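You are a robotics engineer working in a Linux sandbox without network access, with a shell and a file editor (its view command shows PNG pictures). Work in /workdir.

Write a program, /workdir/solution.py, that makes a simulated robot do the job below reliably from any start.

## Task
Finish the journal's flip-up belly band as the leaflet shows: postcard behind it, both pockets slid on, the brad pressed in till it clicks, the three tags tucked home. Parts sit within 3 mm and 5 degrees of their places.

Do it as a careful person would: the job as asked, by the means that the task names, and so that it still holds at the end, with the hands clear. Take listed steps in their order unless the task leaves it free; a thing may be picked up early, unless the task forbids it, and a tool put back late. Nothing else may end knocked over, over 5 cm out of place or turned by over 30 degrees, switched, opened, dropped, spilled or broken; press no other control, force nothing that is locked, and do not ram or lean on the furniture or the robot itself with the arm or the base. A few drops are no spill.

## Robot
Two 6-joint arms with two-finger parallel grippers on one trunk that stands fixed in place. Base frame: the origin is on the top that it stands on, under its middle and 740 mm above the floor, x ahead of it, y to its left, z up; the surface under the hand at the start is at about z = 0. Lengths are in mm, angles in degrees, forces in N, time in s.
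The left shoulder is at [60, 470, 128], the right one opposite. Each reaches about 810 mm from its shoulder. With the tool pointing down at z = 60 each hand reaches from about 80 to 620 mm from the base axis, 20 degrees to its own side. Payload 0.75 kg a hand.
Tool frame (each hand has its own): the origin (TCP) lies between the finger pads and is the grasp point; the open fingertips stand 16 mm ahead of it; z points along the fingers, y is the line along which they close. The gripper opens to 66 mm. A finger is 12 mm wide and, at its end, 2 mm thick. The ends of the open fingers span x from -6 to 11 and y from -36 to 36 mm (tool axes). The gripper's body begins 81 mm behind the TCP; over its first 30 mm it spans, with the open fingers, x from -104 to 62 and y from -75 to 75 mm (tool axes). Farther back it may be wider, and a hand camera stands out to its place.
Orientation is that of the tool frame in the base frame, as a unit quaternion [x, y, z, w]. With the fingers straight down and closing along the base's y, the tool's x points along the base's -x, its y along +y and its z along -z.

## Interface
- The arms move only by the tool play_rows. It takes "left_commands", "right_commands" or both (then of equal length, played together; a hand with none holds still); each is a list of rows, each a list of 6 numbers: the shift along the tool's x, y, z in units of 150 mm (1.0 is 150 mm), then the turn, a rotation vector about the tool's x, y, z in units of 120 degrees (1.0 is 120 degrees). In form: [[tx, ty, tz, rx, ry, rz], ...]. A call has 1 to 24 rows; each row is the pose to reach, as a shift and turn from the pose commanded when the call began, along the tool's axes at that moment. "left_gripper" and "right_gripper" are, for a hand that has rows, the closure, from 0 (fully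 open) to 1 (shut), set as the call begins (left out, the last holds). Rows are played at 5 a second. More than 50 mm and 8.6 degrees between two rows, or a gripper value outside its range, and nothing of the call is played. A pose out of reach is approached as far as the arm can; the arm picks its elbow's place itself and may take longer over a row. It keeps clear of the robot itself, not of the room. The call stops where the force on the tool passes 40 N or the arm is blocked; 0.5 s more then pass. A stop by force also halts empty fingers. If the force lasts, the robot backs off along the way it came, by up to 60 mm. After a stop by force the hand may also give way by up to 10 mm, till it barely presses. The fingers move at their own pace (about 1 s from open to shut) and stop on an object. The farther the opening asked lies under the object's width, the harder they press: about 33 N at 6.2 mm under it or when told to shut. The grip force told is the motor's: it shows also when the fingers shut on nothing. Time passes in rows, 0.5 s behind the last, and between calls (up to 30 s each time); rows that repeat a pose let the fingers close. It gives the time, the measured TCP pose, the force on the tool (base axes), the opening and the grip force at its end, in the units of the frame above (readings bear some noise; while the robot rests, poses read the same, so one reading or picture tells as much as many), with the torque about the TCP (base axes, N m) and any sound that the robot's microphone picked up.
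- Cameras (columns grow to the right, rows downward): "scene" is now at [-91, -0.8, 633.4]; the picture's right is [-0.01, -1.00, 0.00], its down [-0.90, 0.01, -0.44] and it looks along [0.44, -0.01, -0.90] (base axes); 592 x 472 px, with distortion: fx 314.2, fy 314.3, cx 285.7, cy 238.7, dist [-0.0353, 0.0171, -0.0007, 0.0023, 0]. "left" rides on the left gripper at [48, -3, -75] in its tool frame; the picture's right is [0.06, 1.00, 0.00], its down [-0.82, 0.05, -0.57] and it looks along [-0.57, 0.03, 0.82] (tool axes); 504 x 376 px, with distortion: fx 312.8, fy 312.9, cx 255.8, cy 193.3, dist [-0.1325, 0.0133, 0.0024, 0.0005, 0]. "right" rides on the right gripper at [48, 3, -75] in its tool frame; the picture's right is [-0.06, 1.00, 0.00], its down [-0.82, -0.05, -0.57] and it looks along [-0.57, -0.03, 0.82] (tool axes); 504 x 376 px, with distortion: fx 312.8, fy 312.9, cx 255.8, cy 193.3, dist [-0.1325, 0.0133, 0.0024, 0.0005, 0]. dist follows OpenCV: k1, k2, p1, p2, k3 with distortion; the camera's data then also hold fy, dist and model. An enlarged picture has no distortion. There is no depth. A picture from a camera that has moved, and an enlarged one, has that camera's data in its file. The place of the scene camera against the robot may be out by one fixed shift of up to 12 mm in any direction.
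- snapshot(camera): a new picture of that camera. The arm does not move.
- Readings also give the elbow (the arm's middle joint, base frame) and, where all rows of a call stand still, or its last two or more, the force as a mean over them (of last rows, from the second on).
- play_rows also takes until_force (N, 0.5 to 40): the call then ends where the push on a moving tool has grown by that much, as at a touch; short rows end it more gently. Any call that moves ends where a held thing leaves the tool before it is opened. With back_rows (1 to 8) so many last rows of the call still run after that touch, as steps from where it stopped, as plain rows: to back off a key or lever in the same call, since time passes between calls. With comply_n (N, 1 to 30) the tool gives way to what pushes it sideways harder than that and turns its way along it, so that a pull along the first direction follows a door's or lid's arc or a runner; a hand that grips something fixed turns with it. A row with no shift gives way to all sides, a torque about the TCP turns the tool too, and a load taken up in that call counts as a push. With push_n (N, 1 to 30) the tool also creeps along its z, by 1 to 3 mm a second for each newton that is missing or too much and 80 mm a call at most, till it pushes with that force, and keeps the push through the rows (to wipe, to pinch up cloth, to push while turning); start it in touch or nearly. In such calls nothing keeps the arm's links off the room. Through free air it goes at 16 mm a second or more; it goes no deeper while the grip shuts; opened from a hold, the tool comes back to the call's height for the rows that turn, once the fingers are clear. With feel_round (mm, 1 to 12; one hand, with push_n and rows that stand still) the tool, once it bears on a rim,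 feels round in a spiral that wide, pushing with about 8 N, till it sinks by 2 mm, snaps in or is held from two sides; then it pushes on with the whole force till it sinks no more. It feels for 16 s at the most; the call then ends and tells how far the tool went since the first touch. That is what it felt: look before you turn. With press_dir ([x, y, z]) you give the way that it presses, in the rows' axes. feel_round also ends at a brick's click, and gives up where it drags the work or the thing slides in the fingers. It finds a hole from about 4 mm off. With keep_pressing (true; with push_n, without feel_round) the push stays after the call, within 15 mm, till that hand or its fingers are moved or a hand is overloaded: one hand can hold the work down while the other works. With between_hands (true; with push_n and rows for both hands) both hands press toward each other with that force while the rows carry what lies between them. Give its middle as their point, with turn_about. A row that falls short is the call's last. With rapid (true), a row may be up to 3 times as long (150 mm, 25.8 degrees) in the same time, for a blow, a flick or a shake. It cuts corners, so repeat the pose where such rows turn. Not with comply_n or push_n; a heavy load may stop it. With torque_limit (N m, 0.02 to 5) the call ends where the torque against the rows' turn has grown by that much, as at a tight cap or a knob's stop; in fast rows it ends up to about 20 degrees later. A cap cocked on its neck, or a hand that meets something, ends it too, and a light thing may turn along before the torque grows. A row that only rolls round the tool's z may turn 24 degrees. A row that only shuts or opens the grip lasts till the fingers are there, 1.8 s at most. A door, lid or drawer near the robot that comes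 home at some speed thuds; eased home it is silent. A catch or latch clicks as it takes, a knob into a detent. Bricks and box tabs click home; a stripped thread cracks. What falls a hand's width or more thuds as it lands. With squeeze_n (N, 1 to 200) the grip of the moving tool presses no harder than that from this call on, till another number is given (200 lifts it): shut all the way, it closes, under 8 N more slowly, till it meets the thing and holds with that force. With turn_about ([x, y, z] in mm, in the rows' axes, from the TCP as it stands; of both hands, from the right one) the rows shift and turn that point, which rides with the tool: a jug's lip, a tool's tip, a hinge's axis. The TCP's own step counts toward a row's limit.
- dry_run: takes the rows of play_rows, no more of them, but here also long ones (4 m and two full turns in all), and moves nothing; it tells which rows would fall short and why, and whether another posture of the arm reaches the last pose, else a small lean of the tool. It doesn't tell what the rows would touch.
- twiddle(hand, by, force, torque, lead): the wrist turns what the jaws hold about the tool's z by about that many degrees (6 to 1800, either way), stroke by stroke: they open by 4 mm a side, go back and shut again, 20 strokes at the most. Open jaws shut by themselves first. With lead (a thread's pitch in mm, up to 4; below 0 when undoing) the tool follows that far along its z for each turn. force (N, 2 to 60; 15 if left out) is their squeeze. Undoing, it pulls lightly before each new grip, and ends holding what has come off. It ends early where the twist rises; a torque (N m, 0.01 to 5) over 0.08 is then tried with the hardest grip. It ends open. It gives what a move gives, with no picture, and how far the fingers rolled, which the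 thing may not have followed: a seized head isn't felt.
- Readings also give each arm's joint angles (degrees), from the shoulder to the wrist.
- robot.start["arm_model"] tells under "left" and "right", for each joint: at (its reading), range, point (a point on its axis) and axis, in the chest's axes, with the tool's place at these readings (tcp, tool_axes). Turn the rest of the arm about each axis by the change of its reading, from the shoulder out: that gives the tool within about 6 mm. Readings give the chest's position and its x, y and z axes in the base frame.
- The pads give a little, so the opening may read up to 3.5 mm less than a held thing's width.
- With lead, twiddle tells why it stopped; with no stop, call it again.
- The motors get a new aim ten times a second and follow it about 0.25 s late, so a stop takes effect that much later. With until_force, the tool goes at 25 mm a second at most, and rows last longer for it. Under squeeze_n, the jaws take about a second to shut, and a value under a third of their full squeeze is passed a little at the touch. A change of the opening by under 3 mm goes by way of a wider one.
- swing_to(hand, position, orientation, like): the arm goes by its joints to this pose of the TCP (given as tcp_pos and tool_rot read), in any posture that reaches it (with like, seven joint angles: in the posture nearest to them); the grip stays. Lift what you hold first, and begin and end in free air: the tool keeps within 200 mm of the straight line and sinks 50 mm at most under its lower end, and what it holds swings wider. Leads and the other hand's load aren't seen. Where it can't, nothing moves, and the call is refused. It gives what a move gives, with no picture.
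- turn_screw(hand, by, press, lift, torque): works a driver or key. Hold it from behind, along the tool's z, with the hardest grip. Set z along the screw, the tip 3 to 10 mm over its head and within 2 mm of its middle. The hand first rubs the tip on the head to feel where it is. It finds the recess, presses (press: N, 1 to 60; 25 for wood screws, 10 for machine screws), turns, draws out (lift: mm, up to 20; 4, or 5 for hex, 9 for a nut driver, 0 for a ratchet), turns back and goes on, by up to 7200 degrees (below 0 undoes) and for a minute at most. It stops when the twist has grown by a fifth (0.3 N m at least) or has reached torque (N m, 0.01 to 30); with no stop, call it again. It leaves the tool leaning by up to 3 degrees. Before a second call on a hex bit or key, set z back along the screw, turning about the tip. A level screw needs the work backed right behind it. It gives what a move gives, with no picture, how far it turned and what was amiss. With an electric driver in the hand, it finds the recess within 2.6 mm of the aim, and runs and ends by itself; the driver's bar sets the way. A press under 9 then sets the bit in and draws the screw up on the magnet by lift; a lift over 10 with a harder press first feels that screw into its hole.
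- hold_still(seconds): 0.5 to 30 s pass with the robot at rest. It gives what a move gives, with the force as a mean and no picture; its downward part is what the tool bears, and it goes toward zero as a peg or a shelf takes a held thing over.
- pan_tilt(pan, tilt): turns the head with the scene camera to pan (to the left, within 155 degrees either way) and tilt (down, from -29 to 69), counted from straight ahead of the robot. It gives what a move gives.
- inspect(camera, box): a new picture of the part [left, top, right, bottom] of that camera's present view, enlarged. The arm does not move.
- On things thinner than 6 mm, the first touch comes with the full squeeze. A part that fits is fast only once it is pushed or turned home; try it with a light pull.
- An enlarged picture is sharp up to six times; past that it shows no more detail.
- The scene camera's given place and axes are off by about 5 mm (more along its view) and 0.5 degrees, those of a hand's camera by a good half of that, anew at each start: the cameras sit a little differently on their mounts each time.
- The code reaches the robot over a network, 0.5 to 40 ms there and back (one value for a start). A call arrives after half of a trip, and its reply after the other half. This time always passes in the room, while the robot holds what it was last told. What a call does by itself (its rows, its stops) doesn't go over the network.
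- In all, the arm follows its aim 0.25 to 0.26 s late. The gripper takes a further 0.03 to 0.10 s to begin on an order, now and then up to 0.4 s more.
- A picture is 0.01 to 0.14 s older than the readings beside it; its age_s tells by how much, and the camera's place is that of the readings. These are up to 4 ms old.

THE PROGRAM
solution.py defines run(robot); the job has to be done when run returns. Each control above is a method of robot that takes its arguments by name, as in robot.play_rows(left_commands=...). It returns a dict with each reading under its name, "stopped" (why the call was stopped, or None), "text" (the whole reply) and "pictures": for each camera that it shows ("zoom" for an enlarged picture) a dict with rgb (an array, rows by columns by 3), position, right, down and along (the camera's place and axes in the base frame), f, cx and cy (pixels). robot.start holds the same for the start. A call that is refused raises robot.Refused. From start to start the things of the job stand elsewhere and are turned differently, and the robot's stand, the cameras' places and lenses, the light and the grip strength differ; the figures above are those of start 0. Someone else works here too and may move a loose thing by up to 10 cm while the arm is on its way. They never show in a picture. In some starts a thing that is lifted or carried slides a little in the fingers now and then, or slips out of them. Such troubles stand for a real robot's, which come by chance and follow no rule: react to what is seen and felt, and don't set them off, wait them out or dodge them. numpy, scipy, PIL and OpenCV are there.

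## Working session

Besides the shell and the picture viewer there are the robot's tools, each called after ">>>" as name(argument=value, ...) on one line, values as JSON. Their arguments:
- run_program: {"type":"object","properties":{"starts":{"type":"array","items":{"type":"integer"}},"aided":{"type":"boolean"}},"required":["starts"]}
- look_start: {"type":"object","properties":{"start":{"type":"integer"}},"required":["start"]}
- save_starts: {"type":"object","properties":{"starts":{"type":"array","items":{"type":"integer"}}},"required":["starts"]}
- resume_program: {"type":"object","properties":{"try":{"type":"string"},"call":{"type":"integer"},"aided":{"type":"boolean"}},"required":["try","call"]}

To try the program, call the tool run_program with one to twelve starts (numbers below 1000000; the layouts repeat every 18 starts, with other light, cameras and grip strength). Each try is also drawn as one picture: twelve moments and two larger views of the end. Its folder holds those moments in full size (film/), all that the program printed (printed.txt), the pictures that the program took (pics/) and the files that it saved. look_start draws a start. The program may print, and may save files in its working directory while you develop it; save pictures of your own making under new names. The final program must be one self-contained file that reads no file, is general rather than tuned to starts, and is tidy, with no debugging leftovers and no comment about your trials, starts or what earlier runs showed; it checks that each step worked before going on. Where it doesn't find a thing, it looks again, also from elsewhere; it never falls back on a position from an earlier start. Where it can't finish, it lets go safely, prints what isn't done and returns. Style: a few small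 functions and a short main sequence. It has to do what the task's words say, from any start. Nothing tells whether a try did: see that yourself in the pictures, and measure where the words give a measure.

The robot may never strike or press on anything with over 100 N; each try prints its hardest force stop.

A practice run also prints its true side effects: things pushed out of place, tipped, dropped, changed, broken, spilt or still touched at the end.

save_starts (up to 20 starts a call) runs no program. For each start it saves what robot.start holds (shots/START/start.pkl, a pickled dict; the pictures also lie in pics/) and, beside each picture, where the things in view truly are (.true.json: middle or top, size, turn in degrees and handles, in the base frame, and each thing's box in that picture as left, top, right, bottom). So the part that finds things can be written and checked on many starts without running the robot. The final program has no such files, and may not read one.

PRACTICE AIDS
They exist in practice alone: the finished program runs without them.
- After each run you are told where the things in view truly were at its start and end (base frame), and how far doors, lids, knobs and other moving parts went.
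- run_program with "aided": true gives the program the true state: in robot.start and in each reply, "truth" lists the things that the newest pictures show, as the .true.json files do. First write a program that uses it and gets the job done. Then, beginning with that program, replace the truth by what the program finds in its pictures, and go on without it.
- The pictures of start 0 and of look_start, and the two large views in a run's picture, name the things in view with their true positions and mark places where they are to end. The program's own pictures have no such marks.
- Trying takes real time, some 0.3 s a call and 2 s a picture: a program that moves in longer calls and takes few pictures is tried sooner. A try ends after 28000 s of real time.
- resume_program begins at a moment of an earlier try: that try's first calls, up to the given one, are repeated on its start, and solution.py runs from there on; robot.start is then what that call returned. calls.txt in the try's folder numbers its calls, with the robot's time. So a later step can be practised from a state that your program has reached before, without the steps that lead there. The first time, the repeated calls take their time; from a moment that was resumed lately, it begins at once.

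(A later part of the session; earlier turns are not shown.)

>>> run_program(starts=[0,1,2,3,4,5,6,7,8], aided=true)

```text
start 0: the program ran to its end; ended at 7 s after 9 calls; force stops 0; side effects: none; picture: runs/004_start0/film.png
truly, at the start (base frame, mm): open journal middle [281.0, 88.0, 14.0], turned -102.0 degrees; fern postcard middle [219.0, -160.0, 20.0], turned -95.0 degrees; rose pocket middle [383.0, -143.0, 20.0], turned -95.0 degrees; blue pocket middle [303.0, -136.0, 20.0], turned -95.0 degrees; kraft button tag middle [388.0, -249.0, 20.0], turned -95.0 degrees; striped button tag middle [330.0, -244.0, 20.0], turned -95.0 degrees; dotted button tag middle [273.0, -239.0, 20.0], turned -95.0 degrees; brass brad middle [200.0, -258.0, 20.0], turned -95.0 degrees; belly band middle [382.0, 5.0, 132.0], turned to 97.0 degrees (shut 0.0, open 150.0); belly band leaflet middle [571.0, 194.0, 133.0], turned -93.0 degrees; ephemera board middle [298.0, -196.0, 10.0], turned -95.0 degrees
truly, at the end (base frame, mm): open journal middle [281.0, 88.0, 14.0], turned -102.0 degrees; fern postcard middle [219.0, -160.0, 20.0], turned -95.0 degrees; rose pocket middle [383.0, -143.0, 20.0], turned -95.0 degrees; blue pocket middle [303.0, -136.0, 20.0], turned -95.0 degrees; kraft button tag middle [388.0, -249.0, 20.0], turned -95.0 degrees; striped button tag middle [330.0, -244.0, 20.0], turned -95.0 degrees; dotted button tag middle [273.0, -239.0, 20.0], turned -95.0 degrees; brass brad middle [200.0, -258.0, 20.0], turned -95.0 degrees; pink toddler t-shirt middle [338.0, 555.0, 23.0]; ephemera board middle [298.0, -196.0, 10.0], turned -95.0 degrees
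truly, parts that move: belly band turns from 0 (shut) to 150 (open) degrees: 97 at the start, 97 to 97 on the way, 97 at the end
{'name': 'brass brad', 'centre': [200.0, -258.0, 20.0], 'size': [16.0, 16.0, 21.0], 'yaw': -95.0, 'tilt': 0, 'foot_top_z': [10.0, 31.0]} {'name': 'dotted button tag', 'centre': [273.0, -239.0, 20.0], 'size': [76.0, 43.0, 11.0], 'yaw': -95.0, 'tilt': 0, 'foot_top_z': [15.0, 26.0]}
[346.3  75.1 241. ] [ 303.9 -287.6  338.6] [-0.7, 63.8] [('scene', 314.2, (472, 592, 3), array([-0.0353,  0.0171, -0.0007,  0.0023,  0.    ]), 'radial'), ('right', 312.8, (376, 504, 3), array([-0.1325,  0.0133,  0.0024,  0.0005,  0.    ]), 'radial'), ('left', 312.8, (376, 504, 3), array([-0.1325,  0.0133,  0.0024,  0.0005,  0.    ]), 'radial')]

start 1: the program ran to its end; ended at 8 s after 9 calls; force stops 0; side effects: none; picture: runs/004_start1/film.png
truly, at the start (base frame, mm): open journal middle [245.0, 65.0, 14.0], turned -91.0 degrees; fern postcard middle [168.0, -175.0, 20.0], turned -90.0 degrees; rose pocket middle [330.0, -145.0, 20.0], turned -90.0 degrees; blue pocket middle [250.0, -145.0, 20.0], turned -90.0 degrees; kraft button tag middle [344.0, -250.0, 20.0], turned -90.0 degrees; striped button tag middle [286.0, -250.0, 20.0], turned -90.0 degrees; dotted button tag middle [228.0, -250.0, 20.0], turned -90.0 degrees; brass brad middle [157.0, -275.0, 20.0], turned -90.0 degrees; belly band middle [361.0, 4.0, 132.0], turned to 97.0 degrees (shut 0.0, open 150.0); belly band leaflet middle [507.0, 172.0, 133.0], turned -91.0 degrees; ephemera board middle [250.0, -205.0, 10.0], turned -90.0 degrees
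truly, at the end (base frame, mm): open journal middle [245.0, 65.0, 14.0], turned -91.0 degrees; fern postcard middle [168.0, -175.0, 20.0], turned -90.0 degrees; rose pocket middle [330.0, -145.0, 20.0], turned -90.0 degrees; blue pocket middle [250.0, -145.0, 20.0], turned -90.0 degrees; kraft button tag middle [344.0, -250.0, 20.0], turned -90.0 degrees; striped button tag middle [286.0, -250.0, 20.0], turned -90.0 degrees; dotted button tag middle [228.0, -250.0, 20.0], turned -90.0 degrees; brass brad middle [157.0, -275.0, 20.0], turned -90.0 degrees; pink toddler t-shirt middle [288.0, 556.0, 23.0]; ephemera board middle [250.0, -205.0, 10.0], turned -90.0 degrees; belly band leaflet middle [507.0, 172.0, 133.0], turned -91.0 degrees; folded toddler t-shirt middle [19.0, 760.0, 36.0], turned -89.0 degrees
truly, parts that move: belly band turns from 0 (shut) to 150 (open) degrees: 97 at the start, 97 to 97 on the way, 97 at the end
{'name': 'brass brad', 'centre': [157.0, -275.0, 20.0], 'size': [16.0, 16.0, 21.0], 'yaw': -90.0, 'tilt': 0, 'foot_top_z': [10.0, 31.0]} {'name': 'dotted button tag', 'centre': [228.0, -250.0, 20.0], 'size': [76.0, 43.0, 11.0], 'yaw': -90.0, 'tilt': 0, 'foot_top_z': [15.0, 26.0]}
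[351.2  48.1 215.6] [ 306.2 -284.6  286.5] [10.0, 68.8] [('scene', 229.8, (472, 592, 3), array([-0.0353,  0.0171, -0.0007,  0.0023,  0.    ]), 'radial'), ('right', 312.8, (376, 504, 3), array([-0.1325,  0.0133,  0.0024,  0.0005,  0.    ]), 'radial'), ('left', 312.8, (376, 504, 3), array([-0.1325,  0.0133,  0.0024,  0.0005,  0.    ]), 'radial')]

start 2: the program ran to its end; ended at 8 s after 9 calls; force stops 0; side effects: none; picture: runs/004_start2/film.png
truly, at the start (base frame, mm): open journal middle [214.0, 77.0, 14.0], turned -106.0 degrees; fern postcard middle [168.0, -175.0, 20.0], turned -90.0 degrees; rose pocket middle [330.0, -145.0, 20.0], turned -90.0 degrees; blue pocket middle [250.0, -145.0, 20.0], turned -90.0 degrees; kraft button tag middle [344.0, -250.0, 20.0], turned -90.0 degrees; striped button tag middle [286.0, -250.0, 20.0], turned -90.0 degrees; dotted button tag middle [228.0, -250.0, 20.0], turned -90.0 degrees; brass brad middle [157.0, -275.0, 20.0], turned -90.0 degrees; belly band middle [309.0, -14.0, 132.0], turned to 97.0 degrees (shut 0.0, open 150.0); ephemera board middle [250.0, -205.0, 10.0], turned -90.0 degrees; belly band leaflet middle [522.0, 237.0, 133.0], turned -88.0 degrees
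truly, at the end (base frame, mm): open journal middle [214.0, 77.0, 14.0], turned -106.0 degrees; fern postcard middle [168.0, -175.0, 20.0], turned -90.0 degrees; rose pocket middle [330.0, -145.0, 20.0], turned -90.0 degrees; blue pocket middle [250.0, -145.0, 20.0], turned -90.0 degrees; kraft button tag middle [344.0, -250.0, 20.0], turned -90.0 degrees; striped button tag middle [286.0, -250.0, 20.0], turned -90.0 degrees; dotted button tag middle [228.0, -250.0, 20.0], turned -90.0 degrees; brass brad middle [157.0, -275.0, 20.0], turned -90.0 degrees; pink toddler t-shirt middle [288.0, 556.0, 23.0]; ephemera board middle [250.0, -205.0, 10.0], turned -90.0 degrees; belly band leaflet middle [522.0, 237.0, 133.0], turned -88.0 degrees; belly band middle [309.0, -14.0, 132.0], turned to 97.0 degrees (shut 0.0, open 150.0)
truly, parts that move: belly band turns from 0 (shut) to 150 (open) degrees: 97 at the start, 97 to 97 on the way, 97 at the end
{'name': 'brass brad', 'centre': [157.0, -275.0, 20.0], 'size': [16.0, 16.0, 21.0], 'yaw': -90.0, 'tilt': 0, 'foot_top_z': [10.0, 31.0]} {'name': 'dotted button tag', 'centre': [228.0, -250.0, 20.0], 'size': [76.0, 43.0, 11.0], 'yaw': -90.0, 'tilt': 0, 'foot_top_z': [15.0, 26.0]}
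[290.    4.5 214.7] [ 304.1 -326.9  251.3] [-1.8, 68.8] [('scene', 314.1, (472, 592, 3), array([-0.0353,  0.0171, -0.0007,  0.0023,  0.    ]), 'radial'), ('right', 312.8, (376, 504, 3), array([-0.1325,  0.0133,  0.0024,  0.0005,  0.    ]), 'radial'), ('left', 312.8, (376, 504, 3), array([-0.1325,  0.0133,  0.0024,  0.0005,  0.    ]), 'radial')]

start 3: the program ran to its end; ended at 7 s after 9 calls; force stops 0; side effects: none; picture: runs/004_start3/film.png
truly, at the start (base frame, mm): open journal middle [274.0, 80.0, 14.0], turned -85.0 degrees; fern postcard middle [219.0, -150.0, 20.0], turned -90.0 degrees; rose pocket middle [381.0, -120.0, 20.0], turned -90.0 degrees; blue pocket middle [301.0, -120.0, 20.0], turned -90.0 degrees; kraft button tag middle [395.0, -225.0, 20.0], turned -90.0 degrees; striped button tag middle [337.0, -225.0, 20.0], turned -90.0 degrees; dotted button tag middle [279.0, -225.0, 20.0], turned -90.0 degrees; brass brad middle [232.0, -266.0, 19.0], turned -118.0 degrees; belly band middle [395.0, 30.0, 132.0], turned to 97.0 degrees (shut 0.0, open 150.0); belly band leaflet middle [554.0, 190.0, 133.0], turned -90.0 degrees; ephemera board middle [301.0, -180.0, 10.0], turned -90.0 degrees
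truly, at the end (base frame, mm): open journal middle [274.0, 80.0, 14.0], turned -85.0 degrees; fern postcard middle [219.0, -150.0, 20.0], turned -90.0 degrees; rose pocket middle [381.0, -120.0, 20.0], turned -90.0 degrees; blue pocket middle [301.0, -120.0, 20.0], turned -90.0 degrees; kraft button tag middle [395.0, -225.0, 20.0], turned -90.0 degrees; striped button tag middle [337.0, -225.0, 20.0], turned -90.0 degrees; dotted button tag middle [279.0, -225.0, 20.0], turned -90.0 degrees; brass brad middle [232.0, -266.0, 19.0], turned -118.0 degrees; pink toddler t-shirt middle [338.0, 556.0, 23.0]; ephemera board middle [301.0, -180.0, 10.0], turned -90.0 degrees; folded toddler t-shirt middle [69.0, 760.0, 36.0], turned -89.0 degrees; folded toddler t-shirt middle [77.0, 763.0, 16.0], turned -91.0 degrees; shirt board middle [75.0, 765.0, 3.0], turned -90.0 degrees; belly band leaflet middle [554.0, 190.0, 133.0], turned -90.0 degrees
truly, parts that move: belly band turns from 0 (shut) to 150 (open) degrees: 97 at the start, 97 to 97 on the way, 97 at the end
{'name': 'brass brad', 'centre': [232.0, -266.0, 19.0], 'size': [16.0, 16.0, 21.0], 'yaw': -118.0, 'tilt': 0, 'foot_top_z': [8.0, 29.0]} {'name': 'dotted button tag', 'centre': [279.0, -225.0, 20.0], 'size': [76.0, 43.0, 11.0], 'yaw': -90.0, 'tilt': 0, 'foot_top_z': [15.0, 26.0]}
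[351.4  46.  214.6] [ 283.5 -213.1  296.4] [-7.2, 60.1] [('scene', 247.7, (472, 592, 3), array([-0.0353,  0.0171, -0.0007,  0.0023,  0.    ]), 'radial'), ('right', 312.8, (376, 504, 3), array([-0.1325,  0.0133,  0.0024,  0.0005,  0.    ]), 'radial'), ('left', 312.8, (376, 504, 3), array([-0.1325,  0.0133,  0.0024,  0.0005,  0.    ]), 'radial')]

start 4: the program ran to its end; ended at 7 s after 9 calls; force stops 0; side effects: none; picture: runs/004_start4/film.png
truly, at the start (base frame, mm): open journal middle [248.0, 86.0, 14.0], turned -93.0 degrees; fern postcard middle [175.0, -188.0, 20.0], turned -85.0 degrees; rose pocket middle [334.0, -145.0, 20.0], turned -85.0 degrees; blue pocket middle [254.0, -152.0, 20.0], turned -85.0 degrees; kraft button tag middle [357.0, -248.0, 20.0], turned -85.0 degrees; striped button tag middle [299.0, -253.0, 20.0], turned -85.0 degrees; dotted button tag middle [241.0, -258.0, 20.0], turned -85.0 degrees; brass brad middle [172.0, -289.0, 20.0], turned -85.0 degrees; belly band middle [361.0, 19.0, 132.0], turned to 97.0 degrees (shut 0.0, open 150.0); belly band leaflet middle [501.0, 211.0, 133.0], turned -93.0 degrees; ephemera board middle [259.0, -211.0, 10.0], turned -85.0 degrees
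truly, at the end (base frame, mm): open journal middle [248.0, 86.0, 14.0], turned -93.0 degrees; fern postcard middle [175.0, -188.0, 20.0], turned -85.0 degrees; rose pocket middle [334.0, -145.0, 20.0], turned -85.0 degrees; blue pocket middle [254.0, -152.0, 20.0], turned -85.0 degrees; kraft button tag middle [357.0, -248.0, 20.0], turned -85.0 degrees; striped button tag middle [299.0, -253.0, 20.0], turned -85.0 degrees; dotted button tag middle [241.0, -258.0, 20.0], turned -85.0 degrees; brass brad middle [172.0, -289.0, 20.0], turned -85.0 degrees; pink toddler t-shirt middle [288.0, 555.0, 23.0]; ephemera board middle [259.0, -211.0, 10.0], turned -85.0 degrees; belly band leaflet middle [501.0, 211.0, 133.0], turned -93.0 degrees; folded toddler t-shirt middle [28.0, 763.0, 16.0], turned -91.0 degrees; belly band middle [361.0, 19.0, 132.0], turned to 97.0 degrees (shut 0.0, open 150.0); shirt board middle [25.0, 765.0, 3.0], turned -90.0 degrees
truly, parts that move: belly band turns from 0 (shut) to 150 (open) degrees: 97 at the start, 97 to 97 on the way, 97 at the end
{'name': 'brass brad', 'centre': [172.0, -289.0, 20.0], 'size': [16.0, 16.0, 21.0], 'yaw': -85.0, 'tilt': 0, 'foot_top_z': [10.0, 31.0]} {'name': 'dotted button tag', 'centre': [241.0, -258.0, 20.0], 'size': [76.0, 43.0, 11.0], 'yaw': -85.0, 'tilt': 0, 'foot_top_z': [15.0, 26.0]}
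[353.   33.9 214.9] [ 285.6 -305.5  309.7] [6.5, 65.3] [('scene', 268.8, (472, 592, 3), array([-0.0353,  0.0171, -0.0007,  0.0023,  0.    ]), 'radial'), ('right', 312.8, (376, 504, 3), array([-0.1325,  0.0133,  0.0024,  0.0005,  0.    ]), 'radial'), ('left', 312.8, (376, 504, 3), array([-0.1325,  0.0133,  0.0024,  0.0005,  0.    ]), 'radial')]

start 5: the program ran to its end; ended at 7 s after 9 calls; force stops 0; side effects: none; picture: runs/004_start5/film.png
truly, at the start (base frame, mm): open journal middle [219.0, 80.0, 14.0], turned -98.0 degrees; fern postcard middle [175.0, -182.0, 20.0], turned -88.0 degrees; rose pocket middle [336.0, -146.0, 20.0], turned -88.0 degrees; blue pocket middle [256.0, -149.0, 20.0], turned -88.0 degrees; kraft button tag middle [353.0, -251.0, 20.0], turned -88.0 degrees; striped button tag middle [295.0, -253.0, 20.0], turned -88.0 degrees; dotted button tag middle [237.0, -255.0, 20.0], turned -88.0 degrees; brass brad middle [167.0, -282.0, 20.0], turned -88.0 degrees; belly band middle [326.0, 5.0, 132.0], turned to 97.0 degrees (shut 0.0, open 150.0); ephemera board middle [258.0, -209.0, 10.0], turned -88.0 degrees; belly band leaflet middle [502.0, 242.0, 133.0], turned -88.0 degrees
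truly, at the end (base frame, mm): open journal middle [219.0, 80.0, 14.0], turned -98.0 degrees; fern postcard middle [175.0, -182.0, 20.0], turned -88.0 degrees; rose pocket middle [336.0, -146.0, 20.0], turned -88.0 degrees; blue pocket middle [256.0, -149.0, 20.0], turned -88.0 degrees; kraft button tag middle [353.0, -251.0, 20.0], turned -88.0 degrees; striped button tag middle [295.0, -253.0, 20.0], turned -88.0 degrees; dotted button tag middle [237.0, -255.0, 20.0], turned -88.0 degrees; brass brad middle [167.0, -282.0, 20.0], turned -88.0 degrees; pink toddler t-shirt middle [288.0, 556.0, 23.0]; ephemera board middle [258.0, -209.0, 10.0], turned -88.0 degrees; belly band leaflet middle [502.0, 242.0, 133.0], turned -88.0 degrees
truly, parts that move: belly band turns from 0 (shut) to 150 (open) degrees: 97 at the start, 97 to 97 on the way, 97 at the end
{'name': 'brass brad', 'centre': [167.0, -282.0, 20.0], 'size': [16.0, 16.0, 21.0], 'yaw': -88.0, 'tilt': 0, 'foot_top_z': [10.0, 31.0]} {'name': 'dotted button tag', 'centre': [237.0, -255.0, 20.0], 'size': [76.0, 43.0, 11.0], 'yaw': -88.0, 'tilt': 0, 'foot_top_z': [15.0, 26.0]}
[289.1  21.5 215.6] [ 355.7 -332.5  276.1] [-8.0, 68.8] [('scene', 292.4, (472, 592, 3), array([-0.0353,  0.0171, -0.0007,  0.0023,  0.    ]), 'radial'), ('right', 312.8, (376, 504, 3), array([-0.1325,  0.0133,  0.0024,  0.0005,  0.    ]), 'radial'), ('left', 312.8, (376, 504, 3), array([-0.1325,  0.0133,  0.0024,  0.0005,  0.    ]), 'radial')]

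start 6: the program ran to its end; ended at 8 s after 9 calls; force stops 0; side effects: none; picture: runs/004_start6/film.png
truly, at the start (base frame, mm): open journal middle [245.0, 72.0, 14.0], turned -99.0 degrees; fern postcard middle [168.0, -175.0, 20.0], turned -90.0 degrees; rose pocket middle [330.0, -145.0, 20.0], turned -90.0 degrees; blue pocket middle [250.0, -145.0, 20.0], turned -90.0 degrees; kraft button tag middle [344.0, -250.0, 20.0], turned -90.0 degrees; striped button tag middle [286.0, -250.0, 20.0], turned -90.0 degrees; dotted button tag middle [228.0, -250.0, 20.0], turned -90.0 degrees; brass brad middle [157.0, -275.0, 20.0], turned -90.0 degrees; belly band middle [350.0, -6.0, 132.0], turned to 97.0 degrees (shut 0.0, open 150.0); ephemera board middle [250.0, -205.0, 10.0], turned -90.0 degrees; belly band leaflet middle [498.0, 220.0, 133.0], turned -91.0 degrees
truly, at the end (base frame, mm): open journal middle [245.0, 72.0, 14.0], turned -99.0 degrees; fern postcard middle [168.0, -175.0, 20.0], turned -90.0 degrees; rose pocket middle [330.0, -145.0, 20.0], turned -90.0 degrees; blue pocket middle [250.0, -145.0, 20.0], turned -90.0 degrees; kraft button tag middle [344.0, -250.0, 20.0], turned -90.0 degrees; striped button tag middle [286.0, -250.0, 20.0], turned -90.0 degrees; dotted button tag middle [228.0, -250.0, 20.0], turned -90.0 degrees; brass brad middle [157.0, -275.0, 20.0], turned -90.0 degrees; pink toddler t-shirt middle [288.0, 555.0, 23.0]; ephemera board middle [250.0, -205.0, 10.0], turned -90.0 degrees; belly band leaflet middle [498.0, 220.0, 133.0], turned -91.0 degrees
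truly, parts that move: belly band turns from 0 (shut) to 150 (open) degrees: 97 at the start, 97 to 97 on the way, 97 at the end
{'name': 'brass brad', 'centre': [157.0, -275.0, 20.0], 'size': [16.0, 16.0, 21.0], 'yaw': -90.0, 'tilt': 0, 'foot_top_z': [10.0, 31.0]} {'name': 'dotted button tag', 'centre': [228.0, -250.0, 20.0], 'size': [76.0, 43.0, 11.0], 'yaw': -90.0, 'tilt': 0, 'foot_top_z': [15.0, 26.0]}
[289.3  18.2 215.8] [ 308.3 -282.3  247.1] [-8.2, 63.3] [('scene', 267.3, (472, 592, 3), array([-0.0353,  0.0171, -0.0007,  0.0023,  0.    ]), 'radial'), ('right', 312.8, (376, 504, 3), array([-0.1325,  0.0133,  0.0024,  0.0005,  0.    ]), 'radial'), ('left', 312.8, (376, 504, 3), array([-0.1325,  0.0133,  0.0024,  0.0005,  0.    ]), 'radial')]

start 7: the program ran to its end; ended at 7 s after 9 calls; force stops 0; side effects: none; picture: runs/004_start7/film.png
truly, at the start (base frame, mm): open journal middle [223.0, 71.0, 14.0], turned -95.0 degrees; fern postcard middle [168.0, -175.0, 20.0], turned -90.0 degrees; rose pocket middle [330.0, -145.0, 20.0], turned -90.0 degrees; blue pocket middle [250.0, -145.0, 20.0], turned -90.0 degrees; kraft button tag middle [344.0, -250.0, 20.0], turned -90.0 degrees; striped button tag middle [286.0, -250.0, 20.0], turned -90.0 degrees; dotted button tag middle [228.0, -250.0, 20.0], turned -90.0 degrees; brass brad middle [142.0, -238.0, 19.0], turned 175.0 degrees; belly band middle [335.0, 1.0, 132.0], turned to 97.0 degrees (shut 0.0, open 150.0); ephemera board middle [250.0, -205.0, 10.0], turned -90.0 degrees; belly band leaflet middle [504.0, 215.0, 133.0], turned -90.0 degrees
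truly, at the end (base frame, mm): open journal middle [223.0, 71.0, 14.0], turned -95.0 degrees; fern postcard middle [168.0, -175.0, 20.0], turned -90.0 degrees; rose pocket middle [330.0, -145.0, 20.0], turned -90.0 degrees; blue pocket middle [250.0, -145.0, 20.0], turned -90.0 degrees; kraft button tag middle [344.0, -250.0, 20.0], turned -90.0 degrees; striped button tag middle [286.0, -250.0, 20.0], turned -90.0 degrees; dotted button tag middle [228.0, -250.0, 20.0], turned -90.0 degrees; brass brad middle [142.0, -238.0, 19.0], turned 175.0 degrees; pink toddler t-shirt middle [288.0, 556.0, 23.0]; ephemera board middle [250.0, -205.0, 10.0], turned -90.0 degrees; belly band leaflet middle [504.0, 215.0, 133.0], turned -90.0 degrees
truly, parts that move: belly band turns from 0 (shut) to 150 (open) degrees: 97 at the start, 97 to 97 on the way, 97 at the end
{'name': 'brass brad', 'centre': [142.0, -238.0, 19.0], 'size': [16.0, 16.0, 21.0], 'yaw': 175.0, 'tilt': 135, 'foot_top_z': [5.0, 33.0]} {'name': 'dotted button tag', 'centre': [228.0, -250.0, 20.0], 'size': [76.0, 43.0, 11.0], 'yaw': -90.0, 'tilt': 0, 'foot_top_z': [15.0, 26.0]}
[289.9   8.6 214.6] [ 313.6 -353.3  276.9] [-9.8, 68.8] [('scene', 308.2, (472, 592, 3), array([-0.0353,  0.0171, -0.0007,  0.0023,  0.    ]), 'radial'), ('right', 312.8, (376, 504, 3), array([-0.1325,  0.0133,  0.0024,  0.0005,  0.    ]), 'radial'), ('left', 312.8, (376, 504, 3), array([-0.1325,  0.0133,  0.0024,  0.0005,  0.    ]), 'radial')]

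start 8: the program ran to its end; ended at 7 s after 9 calls; force stops 0; side effects: none; picture: runs/004_start8/film.png
truly, at the start (base frame, mm): open journal middle [247.0, 94.0, 14.0], turned -61.0 degrees; fern postcard middle [181.0, -182.0, 20.0], turned -88.0 degrees; rose pocket middle [341.0, -146.0, 20.0], turned -88.0 degrees; blue pocket middle [261.0, -149.0, 20.0], turned -88.0 degrees; kraft button tag middle [359.0, -251.0, 20.0], turned -88.0 degrees; striped button tag middle [301.0, -253.0, 20.0], turned -88.0 degrees; dotted button tag middle [243.0, -255.0, 20.0], turned -88.0 degrees; brass brad middle [173.0, -282.0, 20.0], turned -88.0 degrees; belly band middle [378.0, 98.0, 132.0], turned to 97.0 degrees (shut 0.0, open 150.0); ephemera board middle [264.0, -209.0, 10.0], turned -88.0 degrees; belly band leaflet middle [525.0, 260.0, 133.0], turned -90.0 degrees
truly, at the end (base frame, mm): open journal middle [247.0, 94.0, 14.0], turned -61.0 degrees; fern postcard middle [181.0, -182.0, 20.0], turned -88.0 degrees; rose pocket middle [341.0, -146.0, 20.0], turned -88.0 degrees; blue pocket middle [261.0, -149.0, 20.0], turned -88.0 degrees; kraft button tag middle [359.0, -251.0, 20.0], turned -88.0 degrees; striped button tag middle [301.0, -253.0, 20.0], turned -88.0 degrees; dotted button tag middle [243.0, -255.0, 20.0], turned -88.0 degrees; brass brad middle [173.0, -282.0, 20.0], turned -88.0 degrees; pink toddler t-shirt middle [288.0, 555.0, 23.0]; ephemera board middle [264.0, -209.0, 10.0], turned -88.0 degrees; belly band middle [378.0, 98.0, 132.0], turned to 97.0 degrees (shut 0.0, open 150.0); belly band leaflet middle [525.0, 260.0, 133.0], turned -90.0 degrees; folded toddler t-shirt middle [20.0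, 760.0, 36.0], turned -89.0 degrees; folded toddler t-shirt middle [28.0, 763.0, 16.0], turned -91.0 degrees; shirt board middle [25.0, 765.0, 3.0], turned -90.0 degrees
truly, parts that move: belly band turns from 0 (shut) to 150 (open) degrees: 97 at the start, 97 to 97 on the way, 97 at the end
{'name': 'brass brad', 'centre': [173.0, -282.0, 20.0], 'size': [16.0, 16.0, 21.0], 'yaw': -88.0, 'tilt': 0, 'foot_top_z': [10.0, 31.0]} {'name': 'dotted button tag', 'centre': [243.0, -255.0, 20.0], 'size': [76.0, 43.0, 11.0], 'yaw': -88.0, 'tilt': 0, 'foot_top_z': [15.0, 26.0]}
[290.5   3.3 215.4] [ 295.4 -296.   323.9] [-6.1, 57.0] [('scene', 247.0, (472, 592, 3), array([-0.0353,  0.0171, -0.0007,  0.0023,  0.    ]), 'radial'), ('right', 312.8, (376, 504, 3), array([-0.1325,  0.0133,  0.0024,  0.0005,  0.    ]), 'radial'), ('left', 312.8, (376, 504, 3), array([-0.1325,  0.0133,  0.0024,  0.0005,  0.    ]), 'radial')]
```

>>> run_program(starts=[9,10,11,12,13,14,15,16,17], aided=true)

```text
start 9: the program ran to its end; ended at 7 s after 9 calls; force stops 0; side effects: none; picture: runs/005_start9/film.png
truly, at the start (base frame, mm): open journal middle [237.0, 58.0, 14.0], turned -97.0 degrees; fern postcard middle [168.0, -175.0, 20.0], turned -90.0 degrees; rose pocket middle [330.0, -145.0, 20.0], turned -90.0 degrees; blue pocket middle [250.0, -145.0, 20.0], turned -90.0 degrees; kraft button tag middle [344.0, -250.0, 20.0], turned -90.0 degrees; striped button tag middle [286.0, -250.0, 20.0], turned -90.0 degrees; dotted button tag middle [228.0, -250.0, 20.0], turned -90.0 degrees; brass brad middle [139.0, -260.0, 20.0], turned 69.0 degrees; belly band middle [345.0, -15.0, 132.0], turned to 97.0 degrees (shut 0.0, open 150.0); belly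 band leaflet middle [519.0, 190.0, 133.0], turned -86.0 degrees; ephemera board middle [250.0, -205.0, 10.0], turned -90.0 degrees
truly, at the end (base frame, mm): open journal middle [237.0, 58.0, 14.0], turned -97.0 degrees; fern postcard middle [168.0, -175.0, 20.0], turned -90.0 degrees; rose pocket middle [330.0, -145.0, 20.0], turned -90.0 degrees; blue pocket middle [250.0, -145.0, 20.0], turned -90.0 degrees; kraft button tag middle [344.0, -250.0, 20.0], turned -90.0 degrees; striped button tag middle [286.0, -250.0, 20.0], turned -90.0 degrees; dotted button tag middle [228.0, -250.0, 20.0], turned -90.0 degrees; brass brad middle [139.0, -260.0, 20.0], turned 69.0 degrees; pink toddler t-shirt middle [288.0, 556.0, 23.0]; ephemera board middle [250.0, -205.0, 10.0], turned -90.0 degrees; belly band leaflet middle [519.0, 190.0, 133.0], turned -86.0 degrees; belly band middle [345.0, -15.0, 132.0], turned to 97.0 degrees (shut 0.0, open 150.0)
truly, parts that move: belly band turns from 0 (shut) to 150 (open) degrees: 97 at the start, 97 to 97 on the way, 97 at the end
{'name': 'brass brad', 'centre': [139.0, -260.0, 20.0], 'size': [16.0, 16.0, 21.0], 'yaw': 69.0, 'tilt': 5, 'foot_top_z': [8.0, 31.0]} {'name': 'dotted button tag', 'centre': [228.0, -250.0, 20.0], 'size': [76.0, 43.0, 11.0], 'yaw': -90.0, 'tilt': 0, 'foot_top_z': [15.0, 26.0]}
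[288.7  25.7 214.9] [ 307.2 -284.7  314.1] [-4.5, 63.1] [('scene', 255.6, (472, 592, 3), array([-0.0353,  0.0171, -0.0007,  0.0023,  0.    ]), 'radial'), ('right', 312.8, (376, 504, 3), array([-0.1325,  0.0133,  0.0024,  0.0005,  0.    ]), 'radial'), ('left', 312.8, (376, 504, 3), array([-0.1325,  0.0133,  0.0024,  0.0005,  0.    ]), 'radial')]

start 10: the program ran to its end; ended at 8 s after 9 calls; force stops 0; side effects: none; picture: runs/005_start10/film.png
truly, at the start (base frame, mm): open journal middle [217.0, 77.0, 14.0], turned -98.0 degrees; fern postcard middle [168.0, -175.0, 20.0], turned -90.0 degrees; rose pocket middle [330.0, -145.0, 20.0], turned -90.0 degrees; blue pocket middle [250.0, -145.0, 20.0], turned -90.0 degrees; kraft button tag middle [344.0, -250.0, 20.0], turned -90.0 degrees; striped button tag middle [286.0, -250.0, 20.0], turned -90.0 degrees; dotted button tag middle [228.0, -250.0, 20.0], turned -90.0 degrees; brass brad middle [182.0, -258.0, 19.0], turned 65.0 degrees; belly band middle [324.0, 2.0, 132.0], turned to 97.0 degrees (shut 0.0, open 150.0); belly band leaflet middle [500.0, 240.0, 133.0], turned -82.0 degrees; ephemera board middle [250.0, -205.0, 10.0], turned -90.0 degrees
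truly, at the end (base frame, mm): open journal middle [217.0, 77.0, 14.0], turned -98.0 degrees; fern postcard middle [168.0, -175.0, 20.0], turned -90.0 degrees; rose pocket middle [330.0, -145.0, 20.0], turned -90.0 degrees; blue pocket middle [250.0, -145.0, 20.0], turned -90.0 degrees; kraft button tag middle [344.0, -250.0, 20.0], turned -90.0 degrees; striped button tag middle [286.0, -250.0, 20.0], turned -90.0 degrees; dotted button tag middle [228.0, -250.0, 20.0], turned -90.0 degrees; brass brad middle [182.0, -258.0, 19.0], turned 65.0 degrees; pink toddler t-shirt middle [288.0, 556.0, 23.0]; ephemera board middle [250.0, -205.0, 10.0], turned -90.0 degrees; belly band leaflet middle [500.0, 240.0, 133.0], turned -82.0 degrees; folded toddler t-shirt middle [19.0, 760.0, 36.0], turned -89.0 degrees
truly, parts that move: belly band turns from 0 (shut) to 150 (open) degrees: 97 at the start, 97 to 97 on the way, 97 at the end
{'name': 'brass brad', 'centre': [182.0, -258.0, 19.0], 'size': [16.0, 16.0, 21.0], 'yaw': 65.0, 'tilt': 0, 'foot_top_z': [8.0, 29.0]} {'name': 'dotted button tag', 'centre': [228.0, -250.0, 20.0], 'size': [76.0, 43.0, 11.0], 'yaw': -90.0, 'tilt': 0, 'foot_top_z': [15.0, 26.0]}
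[288.4  29.  215.2] [ 313.8 -276.6  306.4] [-7.2, 61.3] [('scene', 238.2, (472, 592, 3), array([-0.0353,  0.0171, -0.0007,  0.0023,  0.    ]), 'radial'), ('right', 312.8, (376, 504, 3), array([-0.1325,  0.0133,  0.0024,  0.0005,  0.    ]), 'radial'), ('left', 312.8, (376, 504, 3), array([-0.1325,  0.0133,  0.0024,  0.0005,  0.    ]), 'radial')]

start 11: the program ran to its end; ended at 7 s after 9 calls; force stops 0; side effects: none; picture: runs/005_start11/film.png
truly, at the start (base frame, mm): open journal middle [234.0, 56.0, 14.0], turned -85.0 degrees; fern postcard middle [181.0, -174.0, 20.0], turned -92.0 degrees; rose pocket middle [344.0, -149.0, 20.0], turned -92.0 degrees; blue pocket middle [264.0, -146.0, 20.0], turned -92.0 degrees; kraft button tag middle [355.0, -254.0, 20.0], turned -92.0 degrees; striped button tag middle [297.0, -253.0, 20.0], turned -92.0 degrees; dotted button tag middle [239.0, -251.0, 20.0], turned -92.0 degrees; brass brad middle [167.0, -273.0, 20.0], turned -92.0 degrees; belly band middle [355.0, 6.0, 132.0], turned to 97.0 degrees (shut 0.0, open 150.0); ephemera board middle [262.0, -206.0, 10.0], turned -92.0 degrees; belly band leaflet middle [519.0, 227.0, 133.0], turned -92.0 degrees
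truly, at the end (base frame, mm): open journal middle [234.0, 56.0, 14.0], turned -85.0 degrees; fern postcard middle [181.0, -174.0, 20.0], turned -92.0 degrees; rose pocket middle [344.0, -149.0, 20.0], turned -92.0 degrees; blue pocket middle [264.0, -146.0, 20.0], turned -92.0 degrees; kraft button tag middle [355.0, -254.0, 20.0], turned -92.0 degrees; striped button tag middle [297.0, -253.0, 20.0], turned -92.0 degrees; dotted button tag middle [239.0, -251.0, 20.0], turned -92.0 degrees; brass brad middle [167.0, -273.0, 20.0], turned -92.0 degrees; pink toddler t-shirt middle [288.0, 556.0, 23.0]; ephemera board middle [262.0, -206.0, 10.0], turned -92.0 degrees; belly band leaflet middle [519.0, 227.0, 133.0], turned -92.0 degrees; folded toddler t-shirt middle [27.0, 763.0, 16.0], turned -91.0 degrees; shirt board middle [25.0, 765.0, 3.0], turned -90.0 degrees
truly, parts that move: belly band turns from 0 (shut) to 150 (open) degrees: 97 at the start, 97 to 97 on the way, 97 at the end
{'name': 'brass brad', 'centre': [167.0, -273.0, 20.0], 'size': [16.0, 16.0, 21.0], 'yaw': -92.0, 'tilt': 0, 'foot_top_z': [10.0, 31.0]} {'name': 'dotted button tag', 'centre': [239.0, -251.0, 20.0], 'size': [76.0, 43.0, 11.0], 'yaw': -92.0, 'tilt': 0, 'foot_top_z': [15.0, 26.0]}
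[290.2  -3.5 214.9] [ 325.  -263.5  298.3] [-15.3, 63.8] [('scene', 267.3, (472, 592, 3), array([-0.0353,  0.0171, -0.0007,  0.0023,  0.    ]), 'radial'), ('right', 312.8, (376, 504, 3), array([-0.1325,  0.0133,  0.0024,  0.0005,  0.    ]), 'radial'), ('left', 312.8, (376, 504, 3), array([-0.1325,  0.0133,  0.0024,  0.0005,  0.    ]), 'radial')]

start 12: the program ran to its end; ended at 7 s after 9 calls; force stops 0; side effects: none; picture: runs/005_start12/film.png
truly, at the start (base frame, mm): open journal middle [284.0, 76.0, 14.0], turned -93.0 degrees; fern postcard middle [231.0, -145.0, 20.0], turned -94.0 degrees; rose pocket middle [395.0, -127.0, 20.0], turned -94.0 degrees; blue pocket middle [315.0, -122.0, 20.0], turned -94.0 degrees; kraft button tag middle [401.0, -233.0, 20.0], turned -94.0 degrees; striped button tag middle [344.0, -229.0, 20.0], turned -94.0 degrees; dotted button tag middle [286.0, -225.0, 20.0], turned -94.0 degrees; brass brad middle [213.0, -244.0, 20.0], turned -94.0 degrees; belly band middle [397.0, 10.0, 132.0], turned to 97.0 degrees (shut 0.0, open 150.0); ephemera board middle [311.0, -181.0, 10.0], turned -94.0 degrees; belly band leaflet middle [537.0, 211.0, 133.0], turned -85.0 degrees
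truly, at the end (base frame, mm): open journal middle [284.0, 76.0, 14.0], turned -93.0 degrees; fern postcard middle [231.0, -145.0, 20.0], turned -94.0 degrees; rose pocket middle [395.0, -127.0, 20.0], turned -94.0 degrees; blue pocket middle [315.0, -122.0, 20.0], turned -94.0 degrees; kraft button tag middle [401.0, -233.0, 20.0], turned -94.0 degrees; striped button tag middle [344.0, -229.0, 20.0], turned -94.0 degrees; dotted button tag middle [286.0, -225.0, 20.0], turned -94.0 degrees; brass brad middle [213.0, -244.0, 20.0], turned -94.0 degrees; pink toddler t-shirt middle [338.0, 555.0, 23.0]; ephemera board middle [311.0, -181.0, 10.0], turned -94.0 degrees; belly band leaflet middle [537.0, 211.0, 133.0], turned -85.0 degrees
truly, parts that move: belly band turns from 0 (shut) to 150 (open) degrees: 97 at the start, 97 to 97 on the way, 97 at the end
{'name': 'brass brad', 'centre': [213.0, -244.0, 20.0], 'size': [16.0, 16.0, 21.0], 'yaw': -94.0, 'tilt': 0, 'foot_top_z': [10.0, 31.0]} {'name': 'dotted button tag', 'centre': [286.0, -225.0, 20.0], 'size': [76.0, 43.0, 11.0], 'yaw': -94.0, 'tilt': 0, 'foot_top_z': [15.0, 26.0]}
[288.2  35.4 258.5] [ 343.5 -310.3  257.7] [8.4, 58.5] [('scene', 288.1, (472, 592, 3), array([-0.0353,  0.0171, -0.0007,  0.0023,  0.    ]), 'radial'), ('right', 312.8, (376, 504, 3), array([-0.1325,  0.0133,  0.0024,  0.0005,  0.    ]), 'radial'), ('left', 312.8, (376, 504, 3), array([-0.1325,  0.0133,  0.0024,  0.0005,  0.    ]), 'radial')]

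start 13: the program ran to its end; ended at 7 s after 9 calls; force stops 0; side effects: none; picture: runs/005_start13/film.png
truly, at the start (base frame, mm): open journal middle [221.0, 95.0, 14.0], turned -82.0 degrees; fern postcard middle [169.0, -157.0, 20.0], turned -95.0 degrees; rose pocket middle [333.0, -140.0, 20.0], turned -95.0 degrees; blue pocket middle [253.0, -133.0, 20.0], turned -95.0 degrees; kraft button tag middle [338.0, -246.0, 20.0], turned -95.0 degrees; striped button tag middle [281.0, -241.0, 20.0], turned -95.0 degrees; dotted button tag middle [223.0, -236.0, 20.0], turned -95.0 degrees; brass brad middle [150.0, -255.0, 20.0], turned -95.0 degrees; belly band middle [345.0, 50.0, 132.0], turned to 97.0 degrees (shut 0.0, open 150.0); belly band leaflet middle [514.0, 176.0, 133.0], turned -94.0 degrees; ephemera board middle [248.0, -193.0, 10.0], turned -95.0 degrees
truly, at the end (base frame, mm): open journal middle [221.0, 95.0, 14.0], turned -82.0 degrees; fern postcard middle [169.0, -157.0, 20.0], turned -95.0 degrees; rose pocket middle [333.0, -140.0, 20.0], turned -95.0 degrees; blue pocket middle [253.0, -133.0, 20.0], turned -95.0 degrees; kraft button tag middle [338.0, -246.0, 20.0], turned -95.0 degrees; striped button tag middle [281.0, -241.0, 20.0], turned -95.0 degrees; dotted button tag middle [223.0, -236.0, 20.0], turned -95.0 degrees; brass brad middle [150.0, -255.0, 20.0], turned -95.0 degrees; pink toddler t-shirt middle [288.0, 556.0, 23.0]; ephemera board middle [248.0, -193.0, 10.0], turned -95.0 degrees; belly band middle [345.0, 50.0, 132.0], turned to 97.0 degrees (shut 0.0, open 150.0); belly band leaflet middle [514.0, 176.0, 133.0], turned -94.0 degrees
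truly, parts that move: belly band turns from 0 (shut) to 150 (open) degrees: 97 at the start, 97 to 97 on the way, 97 at the end
{'name': 'brass brad', 'centre': [150.0, -255.0, 20.0], 'size': [16.0, 16.0, 21.0], 'yaw': -95.0, 'tilt': 0, 'foot_top_z': [10.0, 31.0]} {'name': 'dotted button tag', 'centre': [223.0, -236.0, 20.0], 'size': [76.0, 43.0, 11.0], 'yaw': -95.0, 'tilt': 0, 'foot_top_z': [15.0, 26.0]}
[349.9  54.7 214.6] [ 338.  -346.9  290. ] [-12.0, 64.4] [('scene', 277.0, (472, 592, 3), array([-0.0353,  0.0171, -0.0007,  0.0023,  0.    ]), 'radial'), ('right', 312.8, (376, 504, 3), array([-0.1325,  0.0133,  0.0024,  0.0005,  0.    ]), 'radial'), ('left', 312.8, (376, 504, 3), array([-0.1325,  0.0133,  0.0024,  0.0005,  0.    ]), 'radial')]

start 14: the program ran to its end; ended at 7 s after 9 calls; force stops 0; side effects: none; picture: runs/005_start14/film.png
truly, at the start (base frame, mm): open journal middle [219.0, 95.0, 14.0], turned -102.0 degrees; fern postcard middle [182.0, -162.0, 20.0], turned -90.0 degrees; rose pocket middle [344.0, -132.0, 20.0], turned -90.0 degrees; blue pocket middle [264.0, -132.0, 20.0], turned -90.0 degrees; kraft button tag middle [358.0, -237.0, 20.0], turned -90.0 degrees; striped button tag middle [300.0, -237.0, 20.0], turned -90.0 degrees; dotted button tag middle [242.0, -237.0, 20.0], turned -90.0 degrees; brass brad middle [163.0, -238.0, 19.0], turned -17.0 degrees; belly band middle [320.0, 12.0, 132.0], turned to 97.0 degrees (shut 0.0, open 150.0); ephemera board middle [264.0, -192.0, 10.0], turned -90.0 degrees; belly band leaflet middle [503.0, 237.0, 133.0], turned -92.0 degrees
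truly, at the end (base frame, mm): open journal middle [219.0, 95.0, 14.0], turned -102.0 degrees; fern postcard middle [182.0, -162.0, 20.0], turned -90.0 degrees; rose pocket middle [344.0, -132.0, 20.0], turned -90.0 degrees; blue pocket middle [264.0, -132.0, 20.0], turned -90.0 degrees; kraft button tag middle [358.0, -237.0, 20.0], turned -90.0 degrees; striped button tag middle [300.0, -237.0, 20.0], turned -90.0 degrees; dotted button tag middle [242.0, -237.0, 20.0], turned -90.0 degrees; brass brad middle [163.0, -238.0, 19.0], turned -17.0 degrees; pink toddler t-shirt middle [288.0, 556.0, 23.0]; ephemera board middle [264.0, -192.0, 10.0], turned -90.0 degrees; belly band leaflet middle [503.0, 237.0, 133.0], turned -92.0 degrees; belly band middle [320.0, 12.0, 132.0], turned to 97.0 degrees (shut 0.0, open 150.0)
truly, parts that move: belly band turns from 0 (shut) to 150 (open) degrees: 97 at the start, 97 to 97 on the way, 97 at the end
{'name': 'brass brad', 'centre': [163.0, -238.0, 19.0], 'size': [16.0, 16.0, 21.0], 'yaw': -17.0, 'tilt': 0, 'foot_top_z': [8.0, 29.0]} {'name': 'dotted button tag', 'centre': [242.0, -237.0, 20.0], 'size': [76.0, 43.0, 11.0], 'yaw': -90.0, 'tilt': 0, 'foot_top_z': [15.0, 26.0]}
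[289.4  21.4 215.9] [ 438.9 -412.6  239.9] [0.5, 59.7] [('scene', 266.8, (472, 592, 3), array([-0.0353,  0.0171, -0.0007,  0.0023,  0.    ]), 'radial'), ('right', 312.8, (376, 504, 3), array([-0.1325,  0.0133,  0.0024,  0.0005,  0.    ]), 'radial'), ('left', 312.8, (376, 504, 3), array([-0.1325,  0.0133,  0.0024,  0.0005,  0.    ]), 'radial')]

start 15: the program ran to its end; ended at 7 s after 9 calls; force stops 0; side effects: none; picture: runs/005_start15/film.png
truly, at the start (base frame, mm): open journal middle [277.0, 91.0, 14.0], turned -78.0 degrees; fern postcard middle [240.0, -165.0, 20.0], turned -94.0 degrees; rose pocket middle [404.0, -147.0, 20.0], turned -94.0 degrees; blue pocket middle [324.0, -141.0, 20.0], turned -94.0 degrees; kraft button tag middle [410.0, -252.0, 20.0], turned -94.0 degrees; striped button tag middle [353.0, -248.0, 20.0], turned -94.0 degrees; dotted button tag middle [295.0, -244.0, 20.0], turned -94.0 degrees; brass brad middle [222.0, -264.0, 20.0], turned -94.0 degrees; belly band middle [403.0, 57.0, 132.0], turned to 97.0 degrees (shut 0.0, open 150.0); belly band leaflet middle [559.0, 196.0, 133.0], turned -96.0 degrees; ephemera board middle [320.0, -201.0, 10.0], turned -94.0 degrees
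truly, at the end (base frame, mm): open journal middle [277.0, 91.0, 14.0], turned -78.0 degrees; fern postcard middle [240.0, -165.0, 20.0], turned -94.0 degrees; rose pocket middle [404.0, -147.0, 20.0], turned -94.0 degrees; blue pocket middle [324.0, -141.0, 20.0], turned -94.0 degrees; kraft button tag middle [410.0, -252.0, 20.0], turned -94.0 degrees; striped button tag middle [353.0, -248.0, 20.0], turned -94.0 degrees; dotted button tag middle [295.0, -244.0, 20.0], turned -94.0 degrees; brass brad middle [222.0, -264.0, 20.0], turned -94.0 degrees; pink toddler t-shirt middle [338.0, 556.0, 23.0]; ephemera board middle [320.0, -201.0, 10.0], turned -94.0 degrees; belly band middle [403.0, 57.0, 132.0], turned to 97.0 degrees (shut 0.0, open 150.0)
truly, parts that move: belly band turns from 0 (shut) to 150 (open) degrees: 97 at the start, 97 to 97 on the way, 97 at the end
{'name': 'brass brad', 'centre': [222.0, -264.0, 20.0], 'size': [16.0, 16.0, 21.0], 'yaw': -94.0, 'tilt': 0, 'foot_top_z': [10.0, 31.0]} {'name': 'dotted button tag', 'centre': [295.0, -244.0, 20.0], 'size': [76.0, 43.0, 11.0], 'yaw': -94.0, 'tilt': 0, 'foot_top_z': [15.0, 26.0]}
[347.2  72.1 215.8] [ 334.3 -315.2  286. ] [2.5, 66.8] [('scene', 315.1, (472, 592, 3), array([-0.0353,  0.0171, -0.0007,  0.0023,  0.    ]), 'radial'), ('right', 312.8, (376, 504, 3), array([-0.1325,  0.0133,  0.0024,  0.0005,  0.    ]), 'radial'), ('left', 312.8, (376, 504, 3), array([-0.1325,  0.0133,  0.0024,  0.0005,  0.    ]), 'radial')]

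start 16: the program ran to its end; ended at 7 s after 9 calls; force stops 0; side effects: none; picture: runs/005_start16/film.png
truly, at the start (base frame, mm): open journal middle [225.0, 76.0, 14.0], turned -106.0 degrees; fern postcard middle [178.0, -186.0, 20.0], turned -87.0 degrees; rose pocket middle [338.0, -147.0, 20.0], turned -87.0 degrees; blue pocket middle [258.0, -151.0, 20.0], turned -87.0 degrees; kraft button tag middle [358.0, -251.0, 20.0], turned -87.0 degrees; striped button tag middle [300.0, -254.0, 20.0], turned -87.0 degrees; dotted button tag middle [244.0, -256.0, 20.0], turned -84.0 degrees; brass brad middle [220.0, -297.0, 19.0], turned -138.0 degrees; belly band middle [322.0, -13.0, 132.0], turned to 97.0 degrees (shut 0.0, open 150.0); belly band leaflet middle [514.0, 260.0, 133.0], turned -87.0 degrees; ephemera board middle [262.0, -211.0, 10.0], turned -87.0 degrees
truly, at the end (base frame, mm): open journal middle [225.0, 76.0, 14.0], turned -106.0 degrees; fern postcard middle [178.0, -186.0, 20.0], turned -87.0 degrees; rose pocket middle [338.0, -147.0, 20.0], turned -87.0 degrees; blue pocket middle [258.0, -151.0, 20.0], turned -87.0 degrees; kraft button tag middle [358.0, -251.0, 20.0], turned -87.0 degrees; striped button tag middle [300.0, -254.0, 20.0], turned -87.0 degrees; dotted button tag middle [244.0, -256.0, 20.0], turned -84.0 degrees; brass brad middle [220.0, -297.0, 19.0], turned -138.0 degrees; pink toddler t-shirt middle [288.0, 555.0, 23.0]; ephemera board middle [262.0, -211.0, 10.0], turned -87.0 degrees; belly band leaflet middle [514.0, 260.0, 133.0], turned -87.0 degrees; folded toddler t-shirt middle [20.0, 760.0, 36.0], turned -89.0 degrees; belly band middle [322.0, -13.0, 132.0],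 turned to 97.0 degrees (shut 0.0, open 150.0)
truly, parts that move: belly band turns from 0 (shut) to 150 (open) degrees: 97 at the start, 97 to 97 on the way, 97 at the end
{'name': 'brass brad', 'centre': [220.0, -297.0, 19.0], 'size': [16.0, 16.0, 21.0], 'yaw': -138.0, 'tilt': 180, 'foot_top_z': [8.0, 29.0]} {'name': 'dotted button tag', 'centre': [244.0, -256.0, 20.0], 'size': [76.0, 43.0, 11.0], 'yaw': -84.0, 'tilt': 0, 'foot_top_z': [15.0, 26.0]}
[350.3  53.7 214.5] [ 421.8 -411.2  264.7] [-6.6, 58.3] [('scene', 269.1, (472, 592, 3), array([-0.0353,  0.0171, -0.0007,  0.0023,  0.    ]), 'radial'), ('right', 312.8, (376, 504, 3), array([-0.1325,  0.0133,  0.0024,  0.0005,  0.    ]), 'radial'), ('left', 312.8, (376, 504, 3), array([-0.1325,  0.0133,  0.0024,  0.0005,  0.    ]), 'radial')]

start 17: the program ran to its end; ended at 7 s after 9 calls; force stops 0; side effects: none; picture: runs/005_start17/film.png
truly, at the start (base frame, mm): open journal middle [273.0, 76.0, 14.0], turned -84.0 degrees; fern postcard middle [222.0, -164.0, 20.0], turned -91.0 degrees; rose pocket middle [384.0, -137.0, 20.0], turned -91.0 degrees; blue pocket middle [304.0, -136.0, 20.0], turned -91.0 degrees; kraft button tag middle [396.0, -242.0, 20.0], turned -91.0 degrees; striped button tag middle [338.0, -241.0, 20.0], turned -91.0 degrees; dotted button tag middle [280.0, -240.0, 20.0], turned -91.0 degrees; brass brad middle [209.0, -264.0, 20.0], turned -91.0 degrees; belly band middle [395.0, 28.0, 132.0], turned to 97.0 degrees (shut 0.0, open 150.0); belly band leaflet middle [574.0, 213.0, 133.0], turned -90.0 degrees; ephemera board middle [303.0, -196.0, 10.0], turned -91.0 degrees
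truly, at the end (base frame, mm): open journal middle [273.0, 76.0, 14.0], turned -84.0 degrees; fern postcard middle [222.0, -164.0, 20.0], turned -91.0 degrees; rose pocket middle [384.0, -137.0, 20.0], turned -91.0 degrees; blue pocket middle [304.0, -136.0, 20.0], turned -91.0 degrees; kraft button tag middle [396.0, -242.0, 20.0], turned -91.0 degrees; striped button tag middle [338.0, -241.0, 20.0], turned -91.0 degrees; dotted button tag middle [280.0, -240.0, 20.0], turned -91.0 degrees; brass brad middle [209.0, -264.0, 20.0], turned -91.0 degrees; pink toddler t-shirt middle [338.0, 555.0, 23.0]; ephemera board middle [303.0, -196.0, 10.0], turned -91.0 degrees; folded toddler t-shirt middle [70.0, 760.0, 36.0], turned -89.0 degrees; folded toddler t-shirt middle [78.0, 763.0, 16.0], turned -91.0 degrees; shirt board middle [75.0, 765.0, 3.0], turned -90.0 degrees; belly band leaflet middle [574.0, 213.0, 133.0], turned -90.0 degrees; belly band middle [395.0, 28.0, 132.0], turned to 97.0 degrees (shut 0.0, open 150.0)
truly, parts that move: belly band turns from 0 (shut) to 150 (open) degrees: 97 at the start, 97 to 97 on the way, 97 at the end
{'name': 'brass brad', 'centre': [209.0, -264.0, 20.0], 'size': [16.0, 16.0, 21.0], 'yaw': -91.0, 'tilt': 0, 'foot_top_z': [10.0, 31.0]} {'name': 'dotted button tag', 'centre': [280.0, -240.0, 20.0], 'size': [76.0, 43.0, 11.0], 'yaw': -91.0, 'tilt': 0, 'foot_top_z': [15.0, 26.0]}
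[352.3  39.7 215.5] [ 391.2 -381.3  257.2] [1.8, 62.1] [('scene', 244.6, (472, 592, 3), array([-0.0353,  0.0171, -0.0007,  0.0023,  0.    ]), 'radial'), ('right', 312.8, (376, 504, 3), array([-0.1325,  0.0133,  0.0024,  0.0005,  0.    ]), 'radial'), ('left', 312.8, (376, 504, 3), array([-0.1325,  0.0133,  0.0024,  0.0005,  0.    ]), 'radial')]
```

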